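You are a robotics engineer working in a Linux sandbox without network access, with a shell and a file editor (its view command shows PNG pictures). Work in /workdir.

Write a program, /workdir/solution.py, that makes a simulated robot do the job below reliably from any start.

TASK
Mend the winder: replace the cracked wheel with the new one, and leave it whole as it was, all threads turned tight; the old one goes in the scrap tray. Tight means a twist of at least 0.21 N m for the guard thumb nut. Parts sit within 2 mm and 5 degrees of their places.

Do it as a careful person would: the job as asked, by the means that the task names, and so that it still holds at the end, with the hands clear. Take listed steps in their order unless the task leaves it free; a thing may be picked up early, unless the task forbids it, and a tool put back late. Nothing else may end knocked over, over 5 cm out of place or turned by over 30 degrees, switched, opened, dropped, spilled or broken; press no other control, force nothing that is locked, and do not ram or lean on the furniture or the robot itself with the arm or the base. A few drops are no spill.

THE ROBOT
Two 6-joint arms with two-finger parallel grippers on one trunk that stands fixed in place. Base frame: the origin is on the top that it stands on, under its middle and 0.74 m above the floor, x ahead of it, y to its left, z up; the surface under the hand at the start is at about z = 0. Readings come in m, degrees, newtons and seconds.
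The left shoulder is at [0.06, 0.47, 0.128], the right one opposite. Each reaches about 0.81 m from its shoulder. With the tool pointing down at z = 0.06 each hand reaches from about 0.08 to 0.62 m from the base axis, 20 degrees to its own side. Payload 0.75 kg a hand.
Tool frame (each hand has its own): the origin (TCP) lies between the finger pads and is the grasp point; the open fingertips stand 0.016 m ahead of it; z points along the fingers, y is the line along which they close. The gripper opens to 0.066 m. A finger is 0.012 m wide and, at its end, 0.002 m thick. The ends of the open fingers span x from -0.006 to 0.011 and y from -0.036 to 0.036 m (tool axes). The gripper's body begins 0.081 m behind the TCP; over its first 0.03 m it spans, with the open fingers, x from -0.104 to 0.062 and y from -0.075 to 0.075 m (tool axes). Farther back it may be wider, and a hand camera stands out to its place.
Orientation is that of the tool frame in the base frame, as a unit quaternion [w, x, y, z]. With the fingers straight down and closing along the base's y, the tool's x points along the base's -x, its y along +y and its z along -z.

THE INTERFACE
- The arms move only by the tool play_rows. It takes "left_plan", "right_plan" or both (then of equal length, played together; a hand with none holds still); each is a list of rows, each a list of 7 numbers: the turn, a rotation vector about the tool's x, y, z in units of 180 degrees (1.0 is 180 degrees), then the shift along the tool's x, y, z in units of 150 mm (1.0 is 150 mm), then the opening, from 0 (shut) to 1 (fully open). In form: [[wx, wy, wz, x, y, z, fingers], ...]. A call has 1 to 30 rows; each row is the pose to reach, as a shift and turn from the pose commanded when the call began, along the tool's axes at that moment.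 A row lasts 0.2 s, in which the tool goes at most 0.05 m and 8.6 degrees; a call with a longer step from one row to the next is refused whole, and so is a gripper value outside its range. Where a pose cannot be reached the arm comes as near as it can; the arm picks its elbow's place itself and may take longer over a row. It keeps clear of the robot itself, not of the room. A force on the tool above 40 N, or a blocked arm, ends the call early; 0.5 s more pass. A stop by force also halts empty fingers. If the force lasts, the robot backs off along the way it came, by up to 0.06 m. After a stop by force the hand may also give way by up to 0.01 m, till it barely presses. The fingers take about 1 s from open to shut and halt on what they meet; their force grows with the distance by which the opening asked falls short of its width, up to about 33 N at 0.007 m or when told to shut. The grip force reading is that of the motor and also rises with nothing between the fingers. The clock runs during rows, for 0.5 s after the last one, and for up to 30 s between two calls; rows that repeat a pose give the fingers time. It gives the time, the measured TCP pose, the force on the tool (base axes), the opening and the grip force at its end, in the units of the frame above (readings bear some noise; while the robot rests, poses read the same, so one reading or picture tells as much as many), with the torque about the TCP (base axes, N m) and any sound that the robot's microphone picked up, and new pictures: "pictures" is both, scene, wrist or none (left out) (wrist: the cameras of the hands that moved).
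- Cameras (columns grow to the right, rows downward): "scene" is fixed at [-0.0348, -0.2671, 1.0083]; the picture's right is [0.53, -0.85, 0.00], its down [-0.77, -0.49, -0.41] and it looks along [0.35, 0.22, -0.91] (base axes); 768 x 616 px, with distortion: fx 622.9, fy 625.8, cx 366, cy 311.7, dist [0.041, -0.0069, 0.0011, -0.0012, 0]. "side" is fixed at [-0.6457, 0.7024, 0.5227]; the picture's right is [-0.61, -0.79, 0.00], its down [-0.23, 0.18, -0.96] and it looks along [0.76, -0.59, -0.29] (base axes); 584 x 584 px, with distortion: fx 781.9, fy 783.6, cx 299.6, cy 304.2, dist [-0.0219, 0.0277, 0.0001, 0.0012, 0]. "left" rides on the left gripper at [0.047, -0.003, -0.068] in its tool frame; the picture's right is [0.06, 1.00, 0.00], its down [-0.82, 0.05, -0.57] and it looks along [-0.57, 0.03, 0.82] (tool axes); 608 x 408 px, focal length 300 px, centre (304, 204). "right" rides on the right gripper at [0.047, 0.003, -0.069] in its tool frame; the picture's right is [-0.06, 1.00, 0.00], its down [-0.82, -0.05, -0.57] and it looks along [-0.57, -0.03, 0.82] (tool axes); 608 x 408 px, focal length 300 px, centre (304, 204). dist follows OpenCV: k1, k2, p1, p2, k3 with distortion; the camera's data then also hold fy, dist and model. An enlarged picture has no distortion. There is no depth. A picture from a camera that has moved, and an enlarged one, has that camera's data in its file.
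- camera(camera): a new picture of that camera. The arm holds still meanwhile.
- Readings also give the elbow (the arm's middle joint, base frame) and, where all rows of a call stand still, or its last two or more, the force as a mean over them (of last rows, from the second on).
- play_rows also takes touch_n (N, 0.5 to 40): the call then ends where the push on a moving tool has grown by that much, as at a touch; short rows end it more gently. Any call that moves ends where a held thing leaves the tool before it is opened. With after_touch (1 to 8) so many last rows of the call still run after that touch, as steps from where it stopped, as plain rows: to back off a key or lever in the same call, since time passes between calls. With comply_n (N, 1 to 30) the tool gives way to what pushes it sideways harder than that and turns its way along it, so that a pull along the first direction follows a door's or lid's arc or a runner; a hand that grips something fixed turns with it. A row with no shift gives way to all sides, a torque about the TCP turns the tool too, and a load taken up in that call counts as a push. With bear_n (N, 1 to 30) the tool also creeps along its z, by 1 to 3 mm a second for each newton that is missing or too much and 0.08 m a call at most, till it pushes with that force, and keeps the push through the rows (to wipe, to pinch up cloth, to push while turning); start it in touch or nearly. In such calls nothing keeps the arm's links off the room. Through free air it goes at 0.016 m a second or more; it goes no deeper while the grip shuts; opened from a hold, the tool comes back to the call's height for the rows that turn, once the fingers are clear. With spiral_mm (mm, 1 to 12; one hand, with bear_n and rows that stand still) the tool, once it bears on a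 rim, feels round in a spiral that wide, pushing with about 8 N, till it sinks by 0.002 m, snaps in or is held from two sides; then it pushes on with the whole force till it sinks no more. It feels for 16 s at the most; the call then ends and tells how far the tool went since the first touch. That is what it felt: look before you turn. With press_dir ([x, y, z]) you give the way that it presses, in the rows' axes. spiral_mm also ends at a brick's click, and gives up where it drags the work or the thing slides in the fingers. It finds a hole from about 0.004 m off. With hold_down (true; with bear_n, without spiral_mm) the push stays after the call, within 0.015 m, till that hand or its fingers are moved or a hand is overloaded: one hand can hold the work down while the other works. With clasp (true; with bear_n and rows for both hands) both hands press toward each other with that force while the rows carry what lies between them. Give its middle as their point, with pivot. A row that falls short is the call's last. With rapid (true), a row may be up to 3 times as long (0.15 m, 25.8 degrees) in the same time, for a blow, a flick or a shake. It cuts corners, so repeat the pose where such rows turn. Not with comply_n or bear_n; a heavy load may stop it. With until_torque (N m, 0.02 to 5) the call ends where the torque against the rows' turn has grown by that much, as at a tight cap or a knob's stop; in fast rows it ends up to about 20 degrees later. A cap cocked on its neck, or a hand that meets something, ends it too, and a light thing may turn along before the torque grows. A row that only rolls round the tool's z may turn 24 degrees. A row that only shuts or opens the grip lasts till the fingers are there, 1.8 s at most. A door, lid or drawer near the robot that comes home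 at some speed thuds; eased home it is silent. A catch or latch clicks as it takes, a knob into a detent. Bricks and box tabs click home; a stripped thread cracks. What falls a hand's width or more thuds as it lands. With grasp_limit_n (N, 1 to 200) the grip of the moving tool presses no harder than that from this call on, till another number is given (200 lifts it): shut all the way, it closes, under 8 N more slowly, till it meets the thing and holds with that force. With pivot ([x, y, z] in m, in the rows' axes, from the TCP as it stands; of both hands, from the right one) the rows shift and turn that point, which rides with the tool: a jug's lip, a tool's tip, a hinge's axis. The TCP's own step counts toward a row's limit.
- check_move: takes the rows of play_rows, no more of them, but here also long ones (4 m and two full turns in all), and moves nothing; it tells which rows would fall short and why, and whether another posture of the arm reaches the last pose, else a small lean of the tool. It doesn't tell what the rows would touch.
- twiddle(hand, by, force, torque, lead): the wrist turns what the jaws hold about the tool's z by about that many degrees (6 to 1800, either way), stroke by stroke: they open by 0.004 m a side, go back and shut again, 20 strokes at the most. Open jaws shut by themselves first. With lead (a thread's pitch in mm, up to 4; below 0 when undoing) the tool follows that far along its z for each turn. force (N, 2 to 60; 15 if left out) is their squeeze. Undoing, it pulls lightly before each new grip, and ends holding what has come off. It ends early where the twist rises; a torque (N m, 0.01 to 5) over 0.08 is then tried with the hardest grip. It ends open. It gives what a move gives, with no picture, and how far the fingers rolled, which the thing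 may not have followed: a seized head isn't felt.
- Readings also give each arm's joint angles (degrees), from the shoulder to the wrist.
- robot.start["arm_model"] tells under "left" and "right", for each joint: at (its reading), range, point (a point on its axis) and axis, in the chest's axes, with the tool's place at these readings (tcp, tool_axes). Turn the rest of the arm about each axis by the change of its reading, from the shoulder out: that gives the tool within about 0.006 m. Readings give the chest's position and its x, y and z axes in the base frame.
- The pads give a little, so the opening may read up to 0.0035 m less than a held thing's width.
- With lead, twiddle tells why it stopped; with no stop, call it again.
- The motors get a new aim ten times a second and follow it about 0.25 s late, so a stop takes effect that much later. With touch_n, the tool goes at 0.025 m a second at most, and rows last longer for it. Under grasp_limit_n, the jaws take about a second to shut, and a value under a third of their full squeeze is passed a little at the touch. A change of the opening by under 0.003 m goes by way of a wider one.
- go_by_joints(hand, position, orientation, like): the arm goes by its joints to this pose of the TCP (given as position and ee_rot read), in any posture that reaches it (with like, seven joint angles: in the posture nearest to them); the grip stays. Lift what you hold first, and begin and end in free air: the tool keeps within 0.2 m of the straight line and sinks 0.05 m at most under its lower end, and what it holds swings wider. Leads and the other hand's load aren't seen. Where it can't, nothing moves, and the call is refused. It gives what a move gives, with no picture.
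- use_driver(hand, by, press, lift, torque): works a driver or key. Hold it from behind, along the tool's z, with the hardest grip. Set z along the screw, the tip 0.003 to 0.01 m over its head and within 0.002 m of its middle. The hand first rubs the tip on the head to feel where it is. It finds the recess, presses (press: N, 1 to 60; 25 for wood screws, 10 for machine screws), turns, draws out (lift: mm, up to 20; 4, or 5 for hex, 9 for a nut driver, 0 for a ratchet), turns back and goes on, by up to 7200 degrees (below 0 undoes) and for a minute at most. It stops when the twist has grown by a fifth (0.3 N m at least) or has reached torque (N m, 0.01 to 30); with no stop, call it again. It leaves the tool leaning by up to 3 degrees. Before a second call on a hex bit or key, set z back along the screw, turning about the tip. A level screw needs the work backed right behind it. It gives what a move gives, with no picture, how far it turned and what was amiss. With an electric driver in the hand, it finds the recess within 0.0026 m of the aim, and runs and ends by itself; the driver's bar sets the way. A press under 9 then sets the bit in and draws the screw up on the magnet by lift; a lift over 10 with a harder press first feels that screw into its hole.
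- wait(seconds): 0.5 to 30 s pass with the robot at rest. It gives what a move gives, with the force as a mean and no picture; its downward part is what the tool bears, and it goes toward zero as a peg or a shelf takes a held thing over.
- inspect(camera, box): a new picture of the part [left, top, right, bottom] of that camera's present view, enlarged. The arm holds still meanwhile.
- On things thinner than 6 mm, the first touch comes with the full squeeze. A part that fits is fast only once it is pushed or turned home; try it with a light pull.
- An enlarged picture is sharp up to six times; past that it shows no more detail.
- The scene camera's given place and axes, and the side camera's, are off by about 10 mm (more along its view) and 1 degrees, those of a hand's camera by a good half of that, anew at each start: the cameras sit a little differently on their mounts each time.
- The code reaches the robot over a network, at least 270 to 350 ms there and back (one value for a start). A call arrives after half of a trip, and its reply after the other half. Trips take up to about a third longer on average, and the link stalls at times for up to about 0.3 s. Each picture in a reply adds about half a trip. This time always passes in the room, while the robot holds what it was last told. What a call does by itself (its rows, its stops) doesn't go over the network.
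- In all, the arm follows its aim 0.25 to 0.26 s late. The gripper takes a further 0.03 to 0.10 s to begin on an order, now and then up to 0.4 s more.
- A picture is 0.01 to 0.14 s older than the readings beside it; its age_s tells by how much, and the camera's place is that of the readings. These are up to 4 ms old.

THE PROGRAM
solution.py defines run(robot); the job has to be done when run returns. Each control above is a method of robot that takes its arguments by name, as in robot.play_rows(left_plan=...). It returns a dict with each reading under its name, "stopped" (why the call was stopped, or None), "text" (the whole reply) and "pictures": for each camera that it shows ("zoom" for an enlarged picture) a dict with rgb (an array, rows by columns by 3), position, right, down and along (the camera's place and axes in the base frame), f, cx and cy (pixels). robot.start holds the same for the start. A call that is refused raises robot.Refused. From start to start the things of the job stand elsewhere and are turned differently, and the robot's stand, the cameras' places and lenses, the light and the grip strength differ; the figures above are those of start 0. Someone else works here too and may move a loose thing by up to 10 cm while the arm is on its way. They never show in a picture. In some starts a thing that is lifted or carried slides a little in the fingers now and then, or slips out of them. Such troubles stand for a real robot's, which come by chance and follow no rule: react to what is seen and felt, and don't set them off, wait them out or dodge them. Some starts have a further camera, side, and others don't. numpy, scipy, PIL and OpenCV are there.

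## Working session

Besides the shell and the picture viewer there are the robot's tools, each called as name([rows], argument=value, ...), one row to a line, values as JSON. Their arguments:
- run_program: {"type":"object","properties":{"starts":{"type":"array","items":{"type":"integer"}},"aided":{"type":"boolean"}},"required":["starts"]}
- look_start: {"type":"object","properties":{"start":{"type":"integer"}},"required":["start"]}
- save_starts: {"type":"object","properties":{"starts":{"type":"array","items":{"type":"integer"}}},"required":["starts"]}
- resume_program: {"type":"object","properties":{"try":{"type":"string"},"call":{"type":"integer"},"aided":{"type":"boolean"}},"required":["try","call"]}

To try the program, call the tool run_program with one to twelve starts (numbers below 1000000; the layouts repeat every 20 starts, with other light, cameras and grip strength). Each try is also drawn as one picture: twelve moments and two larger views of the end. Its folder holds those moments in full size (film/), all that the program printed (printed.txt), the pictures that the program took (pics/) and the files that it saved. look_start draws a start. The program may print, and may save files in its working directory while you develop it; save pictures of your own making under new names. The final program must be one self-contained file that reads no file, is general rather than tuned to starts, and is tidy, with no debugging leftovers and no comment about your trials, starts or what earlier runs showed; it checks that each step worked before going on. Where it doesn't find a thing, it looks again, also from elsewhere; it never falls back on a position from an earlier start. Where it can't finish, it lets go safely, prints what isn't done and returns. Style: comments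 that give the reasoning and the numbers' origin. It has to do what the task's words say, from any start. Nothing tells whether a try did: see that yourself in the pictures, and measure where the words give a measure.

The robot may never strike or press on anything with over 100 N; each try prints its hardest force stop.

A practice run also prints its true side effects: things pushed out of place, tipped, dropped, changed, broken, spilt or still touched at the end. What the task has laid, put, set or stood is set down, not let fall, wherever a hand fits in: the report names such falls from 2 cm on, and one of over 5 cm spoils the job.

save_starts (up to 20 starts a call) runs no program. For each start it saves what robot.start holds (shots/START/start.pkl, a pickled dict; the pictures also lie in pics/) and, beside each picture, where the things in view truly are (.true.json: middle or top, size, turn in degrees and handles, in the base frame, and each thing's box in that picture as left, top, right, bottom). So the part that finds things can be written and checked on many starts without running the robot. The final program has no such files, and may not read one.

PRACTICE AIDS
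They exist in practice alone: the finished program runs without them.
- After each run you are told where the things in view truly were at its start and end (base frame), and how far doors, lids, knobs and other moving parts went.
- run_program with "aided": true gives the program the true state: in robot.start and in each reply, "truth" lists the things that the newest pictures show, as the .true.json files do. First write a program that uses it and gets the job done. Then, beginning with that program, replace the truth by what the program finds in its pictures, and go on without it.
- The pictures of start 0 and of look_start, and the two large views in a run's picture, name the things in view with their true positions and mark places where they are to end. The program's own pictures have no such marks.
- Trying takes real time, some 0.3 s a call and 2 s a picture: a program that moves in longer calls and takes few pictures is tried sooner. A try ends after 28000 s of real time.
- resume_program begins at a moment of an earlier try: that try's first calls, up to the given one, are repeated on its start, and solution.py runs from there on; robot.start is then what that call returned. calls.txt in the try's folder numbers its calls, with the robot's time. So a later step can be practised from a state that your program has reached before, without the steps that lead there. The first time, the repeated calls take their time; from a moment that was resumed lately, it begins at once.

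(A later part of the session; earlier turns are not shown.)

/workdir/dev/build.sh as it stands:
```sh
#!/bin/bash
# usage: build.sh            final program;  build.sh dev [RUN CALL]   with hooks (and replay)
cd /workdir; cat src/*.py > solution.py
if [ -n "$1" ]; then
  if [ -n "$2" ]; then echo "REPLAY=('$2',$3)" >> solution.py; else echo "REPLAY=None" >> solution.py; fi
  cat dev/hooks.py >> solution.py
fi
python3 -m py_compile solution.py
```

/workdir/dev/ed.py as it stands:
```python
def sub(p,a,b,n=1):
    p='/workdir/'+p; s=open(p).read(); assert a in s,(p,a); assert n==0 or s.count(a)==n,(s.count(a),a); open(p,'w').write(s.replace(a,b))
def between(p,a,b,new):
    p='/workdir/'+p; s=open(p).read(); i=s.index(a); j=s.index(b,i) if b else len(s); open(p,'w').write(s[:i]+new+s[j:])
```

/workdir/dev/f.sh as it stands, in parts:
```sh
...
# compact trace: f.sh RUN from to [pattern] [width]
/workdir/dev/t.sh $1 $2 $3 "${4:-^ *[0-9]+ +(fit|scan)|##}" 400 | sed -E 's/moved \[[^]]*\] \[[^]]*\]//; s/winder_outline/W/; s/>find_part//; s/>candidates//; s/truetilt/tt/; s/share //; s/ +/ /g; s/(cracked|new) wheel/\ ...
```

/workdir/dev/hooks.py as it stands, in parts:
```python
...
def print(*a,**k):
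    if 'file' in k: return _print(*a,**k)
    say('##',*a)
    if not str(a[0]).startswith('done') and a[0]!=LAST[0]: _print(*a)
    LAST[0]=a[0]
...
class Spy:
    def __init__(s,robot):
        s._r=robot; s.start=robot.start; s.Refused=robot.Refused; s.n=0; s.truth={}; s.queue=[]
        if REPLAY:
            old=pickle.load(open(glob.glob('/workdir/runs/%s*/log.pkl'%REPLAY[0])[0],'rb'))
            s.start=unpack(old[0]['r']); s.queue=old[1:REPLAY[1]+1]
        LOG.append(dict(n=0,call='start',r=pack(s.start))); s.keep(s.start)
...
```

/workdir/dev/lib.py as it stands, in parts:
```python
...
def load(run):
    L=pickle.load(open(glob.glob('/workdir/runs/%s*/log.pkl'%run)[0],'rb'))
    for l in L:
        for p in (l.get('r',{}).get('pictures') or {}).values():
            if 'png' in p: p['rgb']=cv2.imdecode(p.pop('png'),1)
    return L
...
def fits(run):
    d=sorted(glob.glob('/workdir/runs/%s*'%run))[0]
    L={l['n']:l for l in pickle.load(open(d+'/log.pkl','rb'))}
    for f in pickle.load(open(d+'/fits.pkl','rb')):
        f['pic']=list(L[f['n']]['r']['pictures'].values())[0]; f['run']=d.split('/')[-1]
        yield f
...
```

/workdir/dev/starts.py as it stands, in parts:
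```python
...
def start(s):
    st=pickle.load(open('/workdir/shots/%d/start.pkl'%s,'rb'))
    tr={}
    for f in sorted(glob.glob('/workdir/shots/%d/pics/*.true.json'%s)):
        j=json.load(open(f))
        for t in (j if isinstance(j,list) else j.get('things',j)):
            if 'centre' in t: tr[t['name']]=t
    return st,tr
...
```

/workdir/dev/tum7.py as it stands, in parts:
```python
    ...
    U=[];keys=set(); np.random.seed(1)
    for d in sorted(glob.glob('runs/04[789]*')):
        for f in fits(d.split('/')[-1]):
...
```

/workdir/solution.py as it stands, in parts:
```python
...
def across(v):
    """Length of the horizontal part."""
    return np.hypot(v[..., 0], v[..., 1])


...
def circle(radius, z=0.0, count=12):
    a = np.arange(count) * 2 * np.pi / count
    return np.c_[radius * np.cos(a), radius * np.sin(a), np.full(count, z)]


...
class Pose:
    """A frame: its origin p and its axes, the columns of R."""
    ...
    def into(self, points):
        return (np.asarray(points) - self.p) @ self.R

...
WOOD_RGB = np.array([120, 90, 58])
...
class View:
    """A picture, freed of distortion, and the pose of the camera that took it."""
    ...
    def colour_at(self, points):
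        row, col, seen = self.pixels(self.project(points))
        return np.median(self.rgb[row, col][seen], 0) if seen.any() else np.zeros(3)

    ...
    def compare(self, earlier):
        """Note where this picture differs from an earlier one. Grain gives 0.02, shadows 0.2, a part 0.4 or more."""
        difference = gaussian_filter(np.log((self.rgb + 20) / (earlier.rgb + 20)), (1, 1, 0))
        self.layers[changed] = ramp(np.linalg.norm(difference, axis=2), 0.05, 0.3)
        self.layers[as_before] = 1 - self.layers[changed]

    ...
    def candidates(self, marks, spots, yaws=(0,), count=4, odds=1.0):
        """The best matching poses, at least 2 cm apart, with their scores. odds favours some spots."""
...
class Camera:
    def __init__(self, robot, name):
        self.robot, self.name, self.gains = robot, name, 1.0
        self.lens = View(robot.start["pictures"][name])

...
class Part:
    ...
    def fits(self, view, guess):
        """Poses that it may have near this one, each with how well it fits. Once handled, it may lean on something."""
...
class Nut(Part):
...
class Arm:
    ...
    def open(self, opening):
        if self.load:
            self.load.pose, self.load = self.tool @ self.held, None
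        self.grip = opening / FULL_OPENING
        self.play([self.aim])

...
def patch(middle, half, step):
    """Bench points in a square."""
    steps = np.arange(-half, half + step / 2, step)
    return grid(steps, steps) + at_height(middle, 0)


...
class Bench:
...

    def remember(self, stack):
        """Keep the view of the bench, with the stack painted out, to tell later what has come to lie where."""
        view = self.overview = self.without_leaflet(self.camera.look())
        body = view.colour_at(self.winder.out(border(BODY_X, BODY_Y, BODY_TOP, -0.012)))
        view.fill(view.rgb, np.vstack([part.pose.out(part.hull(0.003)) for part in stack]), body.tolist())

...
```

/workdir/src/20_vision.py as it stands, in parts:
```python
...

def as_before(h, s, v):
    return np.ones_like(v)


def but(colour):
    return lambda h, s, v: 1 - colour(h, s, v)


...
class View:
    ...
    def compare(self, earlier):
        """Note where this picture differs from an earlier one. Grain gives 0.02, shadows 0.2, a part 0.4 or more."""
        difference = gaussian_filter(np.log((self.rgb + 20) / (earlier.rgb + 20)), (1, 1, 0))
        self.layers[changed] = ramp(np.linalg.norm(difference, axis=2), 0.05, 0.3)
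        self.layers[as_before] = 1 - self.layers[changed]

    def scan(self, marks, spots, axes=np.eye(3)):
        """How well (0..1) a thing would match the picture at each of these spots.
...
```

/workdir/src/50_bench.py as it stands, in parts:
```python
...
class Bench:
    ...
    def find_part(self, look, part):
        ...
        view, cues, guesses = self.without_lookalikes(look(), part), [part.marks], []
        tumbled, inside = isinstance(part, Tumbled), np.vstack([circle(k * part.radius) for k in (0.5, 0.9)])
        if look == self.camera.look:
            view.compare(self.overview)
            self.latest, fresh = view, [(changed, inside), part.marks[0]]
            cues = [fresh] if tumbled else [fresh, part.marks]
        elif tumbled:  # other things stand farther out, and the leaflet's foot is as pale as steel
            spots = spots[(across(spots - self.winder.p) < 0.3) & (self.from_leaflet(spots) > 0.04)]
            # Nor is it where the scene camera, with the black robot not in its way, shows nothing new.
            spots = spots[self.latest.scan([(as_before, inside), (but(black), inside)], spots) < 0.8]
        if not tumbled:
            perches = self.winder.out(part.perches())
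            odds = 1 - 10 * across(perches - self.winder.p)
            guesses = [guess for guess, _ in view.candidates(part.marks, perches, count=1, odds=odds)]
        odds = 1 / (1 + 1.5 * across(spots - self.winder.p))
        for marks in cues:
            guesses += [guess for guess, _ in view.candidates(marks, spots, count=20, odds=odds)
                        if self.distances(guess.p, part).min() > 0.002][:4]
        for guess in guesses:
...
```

```bash
cd /workdir && cat src/40_arm.py
```

```text
# ---------------------------------------------------------------- an arm

FULL_OPENING = 0.066
WRIST = 0.200     # behind the TCP; this and the next from robot.start["arm_model"]
STRETCH = 0.606   # shoulder to wrist with a straight elbow
ROLL_LIMIT = 155  # the last joint stops at 175 degrees either way
LEANS = (-36, 45)  # farther than this, the gripper's body would meet the bench
TRAIL = 0.018     # in free air the tool trails its aim by up to 0.012 m
BORNE = 15        # N; going down through free air, friction reads as up to 5 N


def finger_edges(opening, side):
    """Tip corner and upward direction of a finger's front and back edge, in the tool frame."""
    flip, gap = np.array([1, side, 1]), np.array([0, opening / 2, 0])
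    return ((gap + [0.0080, 0.0003, 0.0172]) * flip, flip * [0.160, 0.545, -1],
            (gap + [-0.0019, 0.0, 0.0156]) * flip, flip * [-0.366, 0.105, -1])


def fingers_outline(opening):
    stretches = []
    for side in (-1, 1):
        front, up_front, back, up_back = finger_edges(opening, side)
        for start, end, outward, count in (
                (front + 0.002 * up_front, front + 0.022 * up_front, (1, side, 0), 25),
                (back + 0.002 * up_back, back + 0.030 * up_back, (0, -side, 0), 25),
                (0.85 * front + 0.15 * back, 0.15 * front + 0.85 * back, (0, -side, 0.3), 10)):
            stretches.append((np.linspace(start, end, count), np.tile(unit(end - start), (count, 1)),
                              np.tile(outward, (count, 1)), black, but(black)))
    return lambda eye: stretches


def finger_hull(opening, side):
    """A finger is a wedge: 12 mm wide at its tip, 56 by 30 mm at its root."""
    return np.vstack([grid((-0.003, 0.009), side * (opening / 2 + np.array([-0.0005, 0.003])), 0.0175),
                      grid((-0.028, 0.028), side * (opening / 2 + np.array([0.004, 0.033])), -0.045)])


def hand_points(opening):
    """Points on the fingers, their rail, the camera, its mount and the wrist, in the tool frame."""
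    fingers = [np.linspace(*np.split(finger_hull(opening, side), 2), 8).reshape(-1, 3) for side in (-1, 1)]
    return np.vstack(fingers + [border((-0.02, 0.02), (-0.076, 0.076), -0.068),
                                grid((0.045, 0.065), (-0.012, 0.012), -0.066),
                                grid((-0.06, -0.083, -0.106), (-0.025, 0, 0.025), (-0.081, -0.125)),
                                circle(0.045, -0.14), circle(0.045, -0.2)])


def rows_short(reply):
    """The numbers of the rows that, in the robot's words, fall short."""
    found = re.search(r"(?:fall short|as far as the arm can): row ([\d, ]+)", reply["text"])
    return [int(number) for number in re.findall(r"\d+", found[1])] if found else []


class Arm:
    """One arm. Poses given to and by it are true ones, as far as its camera has shown.

    The motors' readings are off by millimetres and degrees, but by the same
    amount in the same posture. That error is measured against the winder.
    """

    def __init__(self, robot, side):
        self.robot, self.side, self.camera = robot, side, Camera(robot, side)
        self.shoulder = np.add(robot.start["chest position"], robot.start["arm_model"][side]["point"][1])
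        self.load, self.held = None, None  # the part in the fingers, and its pose in the tool frame
        self.snags = []  # the tool's poses where something has gone wrong since a part was last lifted
        self.note(robot.start)
        self.aim = self.read  # what the motors are told
        self.grip = 1.0
        self.mount = self.read.inverse() @ self.camera.lens.pose  # the camera's pose in the tool frame
        self.calibrated = False
        self.shift_error, self.turn_error = np.zeros(3), np.zeros(3)

    def note(self, reply):
        w, x, y, z = reply[self.side + "_ee_rot"]
        self.read = Pose(reply[self.side + "_position"], Rotation.from_quat([x, y, z, w]).as_matrix())
        self.opening = reply[self.side + "_opening"]
        self.force, self.moment = reply[self.side + "_force"][2], reply[self.side + "_moment"][2]

    # -- where the tool is

    def heading(self, p):
        return bearing(p - self.shoulder)

    @property
    def tool(self):
        # The turn error comes from the arm's joints, so it swings round with the arm.
        error = turn(spin(self.heading(self.read.p)) @ self.turn_error)
        return Pose(self.read.p + self.shift_error, error @ self.read.R)

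    def reading_for(self, pose):
        p = pose.p - self.shift_error
        return Pose(p, turn(spin(self.heading(p)) @ self.turn_error).T @ pose.R)

    def correct(self, true):
        """Take this as the tool's true pose at the present readings."""
        self.shift_error = true.p - self.read.p
        self.turn_error = spin(-self.heading(self.read.p)) @ rotvec_of(true.R @ self.read.R.T)

    def roll(self, pose):
        """The last joint's angle."""
        return wrap(bearing(np.cross(pose.R[:, 1], UP)) - self.heading(pose.p))

    def slack(self, pose):
        """By how much the arm could stretch farther than this pose needs."""
        return STRETCH - np.linalg.norm(self.reading_for(pose).out([0, 0, -WRIST]) - self.shoulder)

    def strain(self, pose):
        """A cost for a pose near the end of the arm's reach or of its last joint's range, or with a straight wrist.

        A straight wrist locks, as its two roll joints are then in line; the hand must be free to rise, too.
        """
        straight = angle_between(self.limbs(pose.shifted(UP * 0.025))[1], pose.R[:, 2]) < 18
        return 300 * max(0.01 - self.slack(pose), 0) + 10 * (straight or abs(self.roll(pose)) > ROLL_LIMIT - 15)

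    def snagged(self, pose):
        """A cost for coming at a place in much the same way as has failed before."""
        return sum(max(1.5 - 2 * np.linalg.norm(rotvec_of(snag.R.T @ pose.R)), 0)
                   for snag in self.snags if np.linalg.norm(snag.p - pose.p) < 0.04)

    def reaches(self, p):
        """Whether the fingers can point straight down there, with the elbow still well bent."""
        return self.slack(pointing_down(p, 0)) > 0.02

    def limbs(self, pose):
        """The directions of the upper arm and the forearm, which are about equally long."""
        wrist = pose.out([0, 0, -WRIST]) - self.shoulder
        fold = unit(np.cross(wrist, UP)) * np.arccos(min(np.linalg.norm(wrist) / STRETCH, 1))
        return turn(fold) @ unit(wrist), turn(-fold) @ unit(wrist)

    def elbow(self, pose):
        """The elbow's rear corner from above: it swings out behind the shoulder as the arm folds."""
        upper, fore = self.limbs(pose)
        return self.shoulder + STRETCH / 2 * at_height(upper, 0) - 0.085 * unit(at_height(upper + fore, 0))

    def within_reach(self, pose):
        """The pose, leant toward the shoulder if the wrist would be too far out."""
        reading = self.reading_for(pose)
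        back, home = -reading.R[:, 2], self.shoulder - reading.p
        far = np.linalg.norm(home)
        widest = np.arccos(np.clip((far ** 2 + WRIST ** 2 - (STRETCH - 0.012) ** 2) / (2 * far * WRIST), -1, 1))
        lean = max(np.radians(angle_between(back, home)) - widest, 0)
        return Pose(pose.p, turn(unit(np.cross(back, home)) * lean) @ pose.R)

    # -- its camera

    def look(self, point=None, radius=None):
        self.camera.lens.pose = self.tool @ self.mount
        view = self.camera.look(point, radius)
        view.pose = self.camera.lens.pose
        for side in (-1, 1):
            view.mask(self.tool.out(finger_hull(self.opening, side)))
        return view

    def calibrate(self):
        """Find where the camera sits on the hand, from how it sees the empty fingers."""
        view = self.camera.look()
        view.pose = self.mount
        fingers, share = view.fit(fingers_outline(self.opening), Pose(), 0.006, 0.6)
        if share > 0.75 and np.linalg.norm(fingers.p) < 0.025:
            self.mount = fingers.inverse() @ self.mount
            self.calibrated = True
        return self.calibrated

    # -- moving

    def plan(self, aims):
        """These aims as the rows of a call. A turn of over 180 degrees goes on the same way round."""
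        rows, turned = [], np.zeros(3)
        for aim in aims:
            step = self.aim.inverse() @ aim
            short = rotvec_of(step.R) / np.pi
            turned = min(short, short - 2 * unit(short), key=lambda way: np.linalg.norm(way - turned))
            rows.append([*turned.tolist(), *(step.p / 0.15).tolist(), self.grip])
        return {self.side + "_plan": rows}

    def blocked(self, aims):
        """For up to 30 aims along this way, the last included: whether the arm would fall short of them.

        The mast on the robot's trunk leans this way or that, and only the robot itself knows how.
        """
        aims = aims[::-int(np.ceil(len(aims) / 30))][::-1]
        short = rows_short(self.robot.check_move(**self.plan(aims)))
        return [row + 1 in short for row in range(len(aims))]

    def play(self, aims, **options):
        """Send the motors through these aims, one a row. Tells whether all rows ran."""
        for first in range(0, len(aims), 30):
            batch, lead = aims[first:first + 30], self.aim.p - self.read.p
            reply = self.robot.play_rows(**self.plan(batch), **options)
            self.note(reply)
            short = rows_short(reply)
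            if short:  # the call has ended there, and the aim has gone only as far as the arm can
                self.aim = self.read.shifted(np.clip(lead, -0.006, 0.006))
            elif not reply["stopped"]:
                self.aim = batch[-1]
            elif "line" in reply["stopped"]:  # after a touch, the aim is level with the tool
                way = unit(batch[-1].p - self.aim.p)
                self.aim = self.aim.shifted(way * ((self.read.p - self.aim.p) @ way))
            else:
                self.aim = self.read
            self.check_load()
            missing = self.read.inverse() @ batch[-1]  # sag and friction account for 0.02 m and 8 degrees
            if short and (np.linalg.norm(missing.p) > 0.025 or np.linalg.norm(rotvec_of(missing.R)) > np.radians(12)):
                raise OutOfReach(f"the {self.side} arm fell short")
            if reply["stopped"]:
                return False
        return True

    def check_load(self):
        if self.load and self.opening < self.load.widths[0] - 0.008:
            part, self.load = self.load, None
            raise Mishap(f"the {part.name} slipped out of the fingers")

    def line(self, start, end, step, degrees=8.2):
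        """Poses from start to end; the tool rolls the way that its last joint allows."""
        yaw = (self.heading(end.p) + self.roll(end)) - (self.heading(start.p) + self.roll(start))
        lean = rotvec_of(spin(-yaw) @ end.R @ start.R.T)
        swept = abs(yaw) + np.degrees(np.linalg.norm(lean))
        count = int(max(np.linalg.norm(end.p - start.p) / step, swept / degrees)) + 1  # a row may turn 8.6
        return [Pose(start.p + k * (end.p - start.p), spin(k * yaw) @ turn(k * lean) @ start.R)
                for k in np.arange(1, count + 1) / count]

    def route(self, *poses, step=0.025):
        """The aims that lead through these poses."""
        aims = [self.aim]
        for pose in poses:
            aims += self.line(aims[-1], self.reading_for(self.within_reach(pose)), step)
        return aims[1:]

    def go(self, *poses, step=0.025):
        if not self.play(self.route(*poses, step=step)):
            raise Mishap(f"the {self.side} arm met something on its way")

    def shift(self, by, step=0.006, **options):
        return self.play(self.line(self.aim, self.aim.shifted(by), step), **options)

    def nudge(self, pose):
        """Move the aim by what is still missing, which makes up for sag and friction."""
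        now = self.tool
        aim = Pose(self.aim.p + pose.p - now.p, pose.R @ now.R.T @ self.aim.R)
        if not self.play(self.line(self.aim, aim, 0.006)) or across(self.aim.p - self.read.p) > TRAIL:
            raise Mishap(f"the {self.side} hand is caught on something")

    def centre(self, pose, tolerance):
        """Bring the tool over this pose. Its height stays, as reversing that upsets the rest."""
        for _ in range(6):
            if across(self.tool.p - pose.p) < tolerance and angle_between(self.tool.R[:, 2], pose.R[:, 2]) < 1:
                break
            self.nudge(Pose(at_height(pose.p, self.tool.p[2]), pose.R))

    def lower(self, pose):
        """Go down to this pose in steps, each of which makes up for the sideways error, or till the hand is borne."""
        for _ in range(int((self.tool.p[2] - pose.p[2]) / 0.005) + 8):
            if self.tool.p[2] > pose.p[2] + 0.0012 and self.force < BORNE:
                self.nudge(Pose(at_height(pose.p, max(self.tool.p[2] - 0.006, pose.p[2])), pose.R))

    def draw_up(self, pose):
        """Go up in such steps: a finger that strays against a light part would take it along."""
        for _ in range(10):
            if self.tool.p[2] < pose.p[2]:
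                self.nudge(Pose(at_height(pose.p, self.tool.p[2] + 0.005), pose.R))

    def settle(self, pose):
        """Bring the tool to this pose from above or, if it has gone too far, from below."""
        self.lower(pose.shifted(UP * 0.0005))
        for _ in range(4):
            if self.tool.p[2] < pose.p[2] - 0.002:
                self.nudge(pose)
        self.centre(pose, 0.0012)

    def sink(self, height, force):
        """Go straight down till something bears the tool, as is expected at this height.

        Friction can feel like a touch, so an early one counts only if it comes
        again. Tells by how much the tool has stayed above the height.
        """
        for _ in range(6):
            before = self.tool.p[2]
            free = self.shift(-UP * (max(before - height, 0) + 0.016), step=0.004, touch_n=force)
            left = self.tool.p[2] - height
            if left < -0.008 or not free and (left < 0.0015 or before - self.tool.p[2] < 0.001):
                break
        return left

    def wiggle(self):
        """Bear down with about 10 N while circling and rolling a little, so that a bore finds its shaft.

        A plain push doesn't do it: the joints' friction keeps the hand from giving way sideways.
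        """
        self.play([Pose(self.aim.p + spin(45 * k) @ [0.0035 * min((24 - k) / 4, 1), 0, -0.009 * min(k / 5, 1)],
                        spin(10 * np.sin(k * np.pi / 6)) @ self.aim.R) for k in range(1, 25)])

    def rolls(self, degrees):
        """The aims for a roll about the fingers' axis, anticlockwise from above."""
        count = int(abs(degrees) / 23.5) + 1  # a row that only rolls may turn 24 degrees
        return [self.aim @ Pose(R=spin(-degrees * k / count)) for k in range(1, count + 1)]

    def roll_range(self):
        """Between which angles the last joint can turn here."""
        now, ends = self.roll(self.read), []
        for end in (-ROLL_LIMIT, ROLL_LIMIT):
            blocked = self.blocked(self.rolls(end - now))
            ends.append(now + (end - now) * max(blocked.index(True) - 1, 0) / len(blocked) if any(blocked) else end)
        return ends

    def twist(self, degrees, rise=0.0, rest=0, **options):
        """Roll and rise by that much, and then stand still for some rows."""
        aims = self.rolls(degrees)
        aims = [aim @ Pose((0, 0, -rise * (k + 1) / len(aims))) for k, aim in enumerate(aims)]
        return self.play(aims + aims[-1:] * rest, **options)

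    def open(self, opening):
        if self.load:
            self.load.pose, self.load = self.tool @ self.held, None
        self.grip = opening / FULL_OPENING
        self.play([self.aim])

    def shut_on(self, part):
        """Tells whether the fingers have stopped at the part's width; the pads give 0.0035 m at most."""
        self.open(0.0)
        self.held, part.handled = self.tool.inverse() @ part.pose, True
        return part.widths[0] - 0.005 < self.opening < part.widths[1] + 0.0005
```

```bash
cd /workdir && cat > /tmp/e102.py <<'EOF'
import sys; sys.path.insert(0,'/workdir/dev')
from ed import *
sub('src/20_vision.py','''def as_before(h, s, v):
    return np.ones_like(v)


''','')
sub('src/20_vision.py','''        self.layers[as_before] = 1 - self.layers[changed]
''','')
sub('src/50_bench.py','''            # Nor is it where the scene camera, with the black robot not in its way, shows nothing new.
            spots = spots[self.latest.scan([(as_before, inside), (but(black), inside)], spots) < 0.8]
''','''            # It must be where the scene camera shows something new, or where the black robot is in its way.
            spots = spots[sum(self.latest.scan([(cue, inside)], spots) for cue in (changed, black)) > 0.1]
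''')
EOF
python3 /tmp/e102.py && dev/build.sh && ls runs | tail -30 && ls runs/050* | head -30 && grep -n "stop\|over 40\|force on" runs/050*/trace.txt | cut -c1-220 | head -20
```

```text
048_start332
048_start333
048_start335
048_start336
048_start337
048_start338
049_start341
049_start342
049_start344
049_start347
049_start349
049_start352
049_start353
049_start354
049_start355
049_start357
049_start358
049_start359
050_start360
050_start362
050_start363
050_start366
050_start367
050_start368
050_start371
050_start373
050_start374
050_start375
050_start376
050_start379
runs/050_start360:
calls.txt
film
film.png
fits.pkl
log.pkl
pics
printed.txt
solution.py
trace.txt

runs/050_start362:
calls.txt
film
film.png
fits.pkl
log.pkl
pics
printed.txt
solution.py
trace.txt

runs/050_start363:
calls.txt
film
film.png
fits.pkl
log.pkl
pics
printed.txt
runs/050_start360/trace.txt:96:  90 l   146 unscrew>comes_off>shift 6 p 0.4 1.3 99.4 lag -1 -2 7 F 2.6 -2.7 6.9 M 0.05 o 28.3 stopped in row 4 (left hand): the force on the tool changed by as much as was asked; the comma
runs/050_start360/trace.txt:112: 108 l   176 put_down>sink>shift 7 p -109.6 -1.5 18.9 lag -5 0 -4 F -1.3 0.6 0.3 M 0.02 o 28.7 stopped in row 6 (left hand): the force on the tool changed by as much as was asked; the comm
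runs/050_start360/trace.txt:327: 251 l   376 put_down>sink>shift 8 p -166.1 105.6 37.5 lag -3 4 -5 F 0.1 -2.6 1.7 M -0.12 o 55.2 stopped in row 4 (left hand): the force on the tool changed by as much as was asked; the co
runs/050_start360/trace.txt:328: 252 l   378 put_down>sink>shift 6 p -166.2 105.8 37.6 lag -5 6 0 F 0.5 1.2 0.3 M -0.06 o 55.2 stopped in row 3 (left hand): the force on the tool changed by as much as was asked; the comm
runs/050_start360/trace.txt:361: 292 l   434 put_down>sink>shift 8 p -133.8 157.4 38.4 lag -3 7 -2 F -0.4 -4.4 -1.3 M -0.03 o 55.0 stopped in row 5 (left hand): the force on the tool changed by as much as was asked; the 
runs/050_start360/trace.txt:362: 293 l   435 put_down>sink>shift 5 p -133.3 157.2 38.3 lag -4 8 0 F 0.7 -2.8 0.3 M -0.09 o 55.0 stopped in row 2 (left hand): the force on the tool changed by as much as was asked; the com
runs/050_start360/trace.txt:404: 332 l   481 put_down>sink>shift 8 p -120.0 80.1 22.3 lag -4 8 -6 F 0.2 -1.5 -2.0 M -0.04 o 55.0 stopped in row 5 (left hand): the force on the tool changed by as much as was asked; the co
runs/050_start360/trace.txt:511: 422 r   600 put_down>sink>shift 7 p -101.4 -117.2 17.1 lag -2 0 -2 F -0.5 -2.2 -1.1 M 0.06 o 37.5 stopped in row 5 (right hand): the force on the tool changed by as much as was asked; the
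runs/050_start360/trace.txt:602: 462 r   655 put_down>sink>shift 8 p -21.4 -241.4 21.7 lag -2 -4 -6 F -0.6 -1.1 0.3 M 0.0 o 37.8 stopped in row 6 (right hand): the force on the tool changed by as much as was asked; the c
runs/050_start360/trace.txt:798: 576 l   821 slip_on>sink>shift 16 p -0.6 1.0 86.8 lag -2 4 -6 F 1.0 -1.2 -1.7 M 0.0 o 36.9 stopped in row 10 (left hand): the force on the tool changed by as much as was asked; the comman
runs/050_start360/trace.txt:799: 577 l   824 slip_on>sink>shift 9 p -0.2 0.4 69.3 lag -2 4 0 F -0.6 -0.2 1.3 M 0.02 o 36.9 stopped in row 9 (left hand): the force on the tool changed by as much as was asked; the commande
runs/050_start360/trace.txt:847: 628 l   882 slip_on>sink>shift 11 p 0.0 0.4 68.8 lag -2 4 -5 F -0.1 0.5 1.0 M -0.01 o 56.8 stopped in row 10 (left hand): the force on the tool changed by as much as was asked; the comman
runs/050_start362/trace.txt:91:  86 l   142 unscrew>comes_off>shift 6 p 0.3 0.2 97.8 lag -2 -1 2 F 0.7 -2.9 2.4 M -0.04 o 28.4 stopped in row 3 (left hand): the force on the tool changed by as much as was asked; the comm
runs/050_start362/trace.txt:110: 107 l   174 put_down>sink>shift 8 p 109.7 19.8 21.5 lag -3 2 -5 F 2.2 -2.0 0.5 M 0.01 o 29.0 stopped in row 6 (left hand): the force on the tool changed by as much as was asked; the comma
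runs/050_start362/trace.txt:179: 181 l   274 put_down>sink>shift 7 p -153.1 84.0 30.6 lag -2 2 -3 F -0.6 0.9 0.0 M 0.08 o 55.8 stopped in row 6 (left hand): the force on the tool changed by as much as was asked; the comm
runs/050_start362/trace.txt:210: 217 l   321 put_down>sink>shift 8 p -154.1 135.9 30.7 lag -2 0 -3 F 0.8 -1.6 -0.2 M 0.04 o 55.3 stopped in row 7 (left hand): the force on the tool changed by as much as was asked; the co
runs/050_start362/trace.txt:358: 321 l   463 put_down>sink>shift 7 p -120.1 80.2 23.4 lag -2 2 -2 F -0.4 0.5 0.3 M 0.02 o 56.5 stopped in row 5 (left hand): the force on the tool changed by as much as was asked; the comm
runs/050_start362/trace.txt:541: 435 l   641 put_down>sink>shift 7 p -91.2 -50.3 16.6 lag 0 -1 0 F 0.7 -0.9 1.4 M 0.0 o 37.1 stopped in row 6 (left hand): the force on the tool changed by as much as was asked; the comman
runs/050_start362/trace.txt:616: 478 r   710 put_down>sink>shift 7 p -12.9 -241.4 21.0 lag -3 -1 0 F 0.5 1.2 0.4 M -0.02 o 36.8 stopped in row 5 (right hand): the force on the tool changed by as much as was asked; the co
runs/050_start362/trace.txt:786: 598 l   878 slip_on>sink>shift 15 p 0.7 1.0 110.2 lag 1 -1 0 F -1.4 3.0 -1.6 M -0.03 o 37.7 stopped in row 4 (left hand): the force on the tool changed by as much as was asked; the comman
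```

```bash
cd /workdir && grep -c "tumbled thumb nut" runs/050*/trace.txt; grep "stopped in" runs/050*/trace.txt | grep -v "as much as was asked\|torque" | cut -c1-200 | head; for d in runs/050*; do grep -H "search>find\|find>find_part>confirm tumbled thumb nut 0" $d/trace.txt | grep "fit" | grep -v none | cut -c1-170 | head -12; done | head -50
```

```text
runs/050_start360/trace.txt:0
runs/050_start362/trace.txt:0
runs/050_start363/trace.txt:4
runs/050_start366/trace.txt:0
runs/050_start367/trace.txt:7
runs/050_start368/trace.txt:0
runs/050_start371/trace.txt:78
runs/050_start373/trace.txt:7
runs/050_start374/trace.txt:0
runs/050_start375/trace.txt:59
runs/050_start376/trace.txt:0
runs/050_start379/trace.txt:17
runs/050_start367/trace.txt: 327 l   449 put_down>travel>go 30 p -121.8 133.9 56.4 lag -7 -1 3 F 0.4 -0.1 1.3 M 0.09 o 0.0 stopped in row 1 (left hand): the held thing left the tool; the commanded pos
runs/050_start371/trace.txt: 758 l  1110 bring>pick>open 1 p 6.8 141.9 59.1 lag 2 7 -8 F 0.3 -0.4 1.2 M -0.12 o 53.4 stopped in row 1 (left hand): the force on the tool passed its limit at 52 N (the r
runs/050_start375/trace.txt: 777 r  1008 lift>rise>go 3 p -19.6 -50.6 66.7 lag -15 0 10 F 0.0 4.7 6.7 M -0.03 o 18.6 stopped in row 3 (right hand): the force on the tool passed its limit at 53 N (the 
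runs/050_start376/trace.txt:  92 l   152 unscrew>comes_off>shift 6 p -1.7 0.0 120.9 lag -3 -4 7 F -0.3 0.2 0.6 M -0.02 o 0.0 stopped in row 6 (left hand): the held thing left the tool; the commanded p
runs/050_start376/trace.txt: 247 l   370 lift>rise>go 6 p -0.1 1.3 128.1 lag -2 1 -4 F 0.2 -1.4 -0.2 M 0.03 o 0.0 stopped in row 6 (left hand): the held thing left the tool; the commanded pose is now 
runs/050_start376/trace.txt: 455 r   689 lift>rise>go 6 p 2.9 -0.8 127.9 lag -4 0 0 F 1.2 9.4 3.5 M -0.01 o 0.0 stopped in row 6 (right hand): the held thing left the tool; the commanded pose is now t
runs/050_start379/trace.txt: 314 r   443 put_down>travel>go 27 p -163.6 -156.2 62.7 lag -2 4 4 F -0.2 -2.0 1.5 M -0.03 o 0.1 stopped in row 1 (right hand): the held thing left the tool; the commanded 
runs/050_start379/trace.txt: 493 r   686 drops>travel>go 30 p -90.3 -111.8 132.8 lag -1 3 7 F 0.1 4.8 1.0 M -0.01 o 0.0 stopped in row 9 (right hand): the held thing left the tool; the commanded pose 
```

```bash
cd /workdir && cat > /tmp/filt.py <<'EOF'
import sys,glob,pickle; sys.path.insert(0,'/workdir')
from solution import *
def unpack(p): return {**p,'rgb':cv2.imdecode(p['png'],1)}
for d in sorted(glob.glob('runs/04[789]*')+glob.glob('runs/050*')):
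    try: L=pickle.load(open(d+'/log.pkl','rb')); F=pickle.load(open(d+'/fits.pkl','rb'))
    except Exception as e: continue
    byn={l['n']:l for l in L}
    ov=[l for l in L if 'remember' in l.get('where','')]
    if not ov: continue
    raw=View(unpack(ov[0]['r']['pictures']['scene']))
    cast=np.log(raw.colour_at(patch((0.25,0),0.25,0.01))/WOOD_RGB+1e-3); g=np.exp(0.85*(cast.mean()-cast)) if np.ptp(cast)>0.3 else 1.0
    ov=View(unpack(ov[0]['r']['pictures']['scene']),g)
    for f in F:
        if f['kind'].startswith('tumbled') and f['share'] and 'find_part' in f['where'] and f['cam'][0][2]<0.6:
            sc=[l for l in L if l['n']<f['n'] and l['call']=='camera' and l['kw']['camera']=='scene' and 'find_part' in l['where']][-1]
            v=View(unpack(sc['r']['pictures']['scene']),g); v.compare(ov)
            r={'thumb nut':0.015,'guard':0.029}.get(f['kind'][8:],0.0195)
            inside=np.vstack([circle(k*r) for k in (0.5,0.9)])
            p=f['guess'][0][None]
            s=[float(v.scan([(c,inside)],p)[0]) for c in (changed,black)]
            err=np.linalg.norm(f['got'][0]-f['truth'][0]) if f['truth'] else -1
            print(d[5:],f['n'],f['kind'],'TRUE ' if err<0.025 else 'false',np.round(s,2),np.round(Pose(*f['W']).into(f['got'][0])*1000))
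EOF
python3 /tmp/filt.py
```

```text
047_start300 304 tumbled thumb nut false [0.68 0.  ] [-5. -2. 77.]
047_start300 306 tumbled thumb nut false [0.2  0.04] [ 22. -17.  87.]
047_start300 342 tumbled thumb nut false [0.73 0.  ] [-7.  2. 82.]
047_start300 377 tumbled thumb nut false [0.   0.04] [ 26. -35.  68.]
047_start300 475 tumbled thumb nut false [0.2 0. ] [23.  8. 78.]
047_start300 509 tumbled thumb nut false [0.77 0.07] [-8.  3. 85.]
047_start300 545 tumbled thumb nut false [0.29 0.07] [ 21. -17.  89.]
047_start300 585 tumbled thumb nut false [0.72 0.01] [-8.  3. 90.]
047_start300 620 tumbled thumb nut false [0.   0.04] [ 27. -38.  65.]
047_start300 734 tumbled thumb nut false [0.   0.08] [ 25. -36.  65.]
047_start300 768 tumbled thumb nut false [0.2  0.04] [ 19. -14.  90.]
047_start300 808 tumbled thumb nut false [0.62 0.  ] [-6. -1. 78.]
047_start300 886 tumbled thumb nut false [0.   0.21] [ 38. -83.  15.]
047_start300 924 tumbled thumb nut false [0.   0.19] [ 41. -93.   2.]
047_start300 962 tumbled thumb nut false [0. 0.] [ 27. -39.  65.]
047_start313 485 tumbled thumb nut false [0.   0.68] [-235.  -22.   19.]
047_start313 548 tumbled thumb nut false [0.   0.93] [-235.  -22.   16.]
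047_start313 604 tumbled thumb nut false [0.   0.88] [-237.  -23.   16.]
047_start313 680 tumbled thumb nut false [0. 0.] [ 15. 113.  19.]
048_start321 140 tumbled thumb nut false [0.18 0.15] [18. 23. 84.]
048_start321 177 tumbled thumb nut false [0.14 0.28] [28. -6. 56.]
048_start321 216 tumbled thumb nut false [0.28 0.1 ] [24.  2. 62.]
048_start321 258 tumbled thumb nut false [0.21 0.16] [17. 21. 84.]
048_start321 295 tumbled thumb nut false [0.21 0.19] [16. 26. 88.]
048_start321 331 tumbled thumb nut false [0.34 0.19] [25. -2. 61.]
048_start321 375 tumbled thumb nut false [0.14 0.27] [27. -3. 59.]
048_start321 409 tumbled thumb nut false [0.06 0.16] [21. 16. 62.]
048_start321 442 tumbled thumb nut false [0.28 0.1 ] [24.  3. 67.]
048_start321 475 tumbled thumb nut false [0.28 0.1 ] [24.  5. 65.]
048_start321 514 tumbled thumb nut false [0.28 0.1 ] [26. -1. 59.]
048_start321 548 tumbled thumb nut false [0.14 0.26] [24.  2. 63.]
048_start321 581 tumbled thumb nut false [0.32 0.19] [26. -5. 62.]
048_start321 615 tumbled thumb nut false [0.05 0.37] [26. -6. 59.]
048_start321 655 tumbled thumb nut false [0.02 0.13] [15. 33. 78.]
048_start335 339 tumbled thumb nut false [0.   0.03] [ 16. 140.  11.]
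048_start335 373 tumbled thumb nut false [0.   0.07] [  7. 142.  19.]
048_start335 407 tumbled thumb nut false [0.   0.03] [ 15. 141.  15.]
049_start341 140 tumbled thumb nut false [0.   0.05] [-41. 114.  61.]
049_start341 237 tumbled thumb nut false [0.   0.45] [ -2. -84.  15.]
049_start341 293 tumbled thumb nut false [0.   0.39] [-12. -89.  13.]
049_start341 337 tumbled thumb nut false [0.   0.03] [-39. 114.  62.]
049_start341 377 tumbled thumb nut false [0.   0.01] [-38. 117.  67.]
049_start341 645 tumbled thumb nut false [0.   0.38] [ -13. -101.   -7.]
049_start349 296 tumbled thumb nut TRUE  [0.51 0.59] [ 57. -18.  16.]
049_start352 129 tumbled thumb nut false [0. 0.] [ 22. 100.  59.]
049_start352 192 tumbled thumb nut false [0.   0.08] [ 74. -48.  32.]
049_start352 501 tumbled thumb nut false [0.   0.12] [ 84. -65.   8.]
049_start352 643 tumbled thumb nut false [0.   0.06] [ 85. -64.  15.]
049_start354 146 tumbled thumb nut false [0. 0.] [-45. 101.   6.]
049_start354 222 tumbled thumb nut false [0. 0.] [24. 99. 56.]
049_start354 290 tumbled thumb nut false [0. 0.] [ 21. 105.  94.]
049_start354 299 tumbled thumb nut false [0. 0.] [24. 97. 69.]
049_start354 413 tumbled thumb nut false [0. 0.] [ 25. 106.  69.]
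049_start354 477 tumbled thumb nut false [0.17 0.  ] [ 46. -12.  34.]
049_start354 558 tumbled thumb nut false [0. 0.] [24. 98. 57.]
049_start354 635 tumbled thumb nut false [0. 0.] [ 28. 106.  61.]
050_start371 333 tumbled thumb nut false [0.   0.03] [ -4. 125.   7.]
050_start371 361 tumbled thumb nut false [0.   0.03] [  4. 137.  10.]
050_start371 394 tumbled thumb nut false [0.   0.06] [  3. 138.  12.]
050_start371 471 tumbled thumb nut false [0.   0.02] [  3. 140.  11.]
050_start371 504 tumbled thumb nut false [0. 0.] [  4. 130.  -5.]
050_start371 537 tumbled thumb nut false [0.   0.02] [-40. 122.  69.]
050_start371 578 tumbled thumb nut false [0.   0.03] [-40. 107.  60.]
050_start371 702 tumbled thumb nut false [0. 0.] [ 13. 146.  12.]
050_start371 735 tumbled thumb nut false [0. 0.] [ 14. 144.  10.]
050_start371 806 tumbled thumb nut false [0.   0.05] [-39. 107.  71.]
050_start375 578 tumbled thumb nut false [0.51 0.19] [ -6. -38.  72.]
050_start375 626 tumbled thumb nut false [0.   0.43] [ 42. -33.  61.]
050_start375 665 tumbled thumb nut false [0.02 0.13] [ 19. -49.  61.]
050_start375 718 tumbled thumb nut false [0.51 0.19] [ -6. -38.  72.]
```

```bash
cd /workdir && cat > /tmp/e103.py <<'EOF'
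import sys; sys.path.insert(0,'/workdir/dev')
from ed import *
between('src/50_bench.py','''        elif tumbled:  # other things''','''        if not tumbled:
            perches''','''        elif tumbled:  # round the spindle, the scene camera always shows something new
            spots = spots[(self.latest.scan([(changed, inside)], spots) > 0.35) & (across(spots - self.winder.p) > 0.045)]
''')
EOF
python3 /tmp/e103.py && dev/build.sh && awk 'length>120' solution.py; sed -n '/def find_part/,/def on_spindle/p' src/50_bench.py
```

```text
            spots = spots[(self.latest.scan([(changed, inside)], spots) > 0.35) & (across(spots - self.winder.p) > 0.045)]
    def find_part(self, look, part):
        """Seek the part on the spindle, and wherever it has room to lie but wasn't sought thrice in vain.

        It shows by its colours or, to the scene camera, as something that wasn't there before.
        Only the latter tells the steel nut from the pale winder, or a tumbled part from other things.
        """
        def misses(p):
            return sum(across(p - place) < 0.015 for place in part.missed)

        spots = self.winder.out(grid(np.arange(*SEARCHED_X, 0.002), np.arange(*SEARCHED_Y, 0.002)))
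        spots = spots[(self.from_leaflet(spots) > 0.004) & (misses(spots) < 3)]
        spots[:, 2] = self.ground(spots, part) + part.height
        view, cues, guesses = self.without_lookalikes(look(), part), [part.marks], []
        tumbled, inside = isinstance(part, Tumbled), np.vstack([circle(k * part.radius) for k in (0.5, 0.9)])
        if look == self.camera.look:
            view.compare(self.overview)
            self.latest, fresh = view, [(changed, inside), part.marks[0]]
            cues = [fresh] if tumbled else [fresh, part.marks]
        elif tumbled:  # round the spindle, the scene camera always shows something new
            spots = spots[(self.latest.scan([(changed, inside)], spots) > 0.35) & (across(spots - self.winder.p) > 0.045)]
        if not tumbled:
            perches = self.winder.out(part.perches())
            odds = 1 - 10 * across(perches - self.winder.p)
            guesses = [guess for guess, _ in view.candidates(part.marks, perches, count=1, odds=odds)]
        odds = 1 / (1 + 1.5 * across(spots - self.winder.p))
        for marks in cues:
            guesses += [guess for guess, _ in view.candidates(marks, spots, count=20, odds=odds)
                        if self.distances(guess.p, part).min() > 0.002][:4]
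        for guess in guesses:
            pose = self.confirm(look, part, guess)
            if pose and misses(pose.p) < 5:
                return pose

    def on_spindle(self, part):
```

```bash
cd /workdir && cat > /tmp/e104.py <<'EOF'
import sys; sys.path.insert(0,'/workdir/dev')
from ed import *
between('src/50_bench.py','''        elif tumbled:  # round the''','''        if not tumbled:
            perches''','''        elif tumbled:
            spots = spots[across(spots - self.winder.p) > 0.045]  # round the spindle, something always looks new
            spots = spots[self.latest.scan([(changed, inside)], spots) > 0.35]
''')
EOF
python3 /tmp/e104.py && dev/build.sh && awk 'length>120' solution.py; python3 - <<'EOF'
import pickle,glob
from solution import *
s=pickle.load(open(glob.glob('shots/*/start.pkl')[0],'rb'))
v=View(s['pictures']['scene'])
e=np.zeros((0,3))
print(v.candidates(Nut.marks,e,count=20,odds=1/(1+across(e))))
EOF
cp solution.py keep/final_d.py; wc solution.py
```

```text
[]
 1834 11182 91269 solution.py
```

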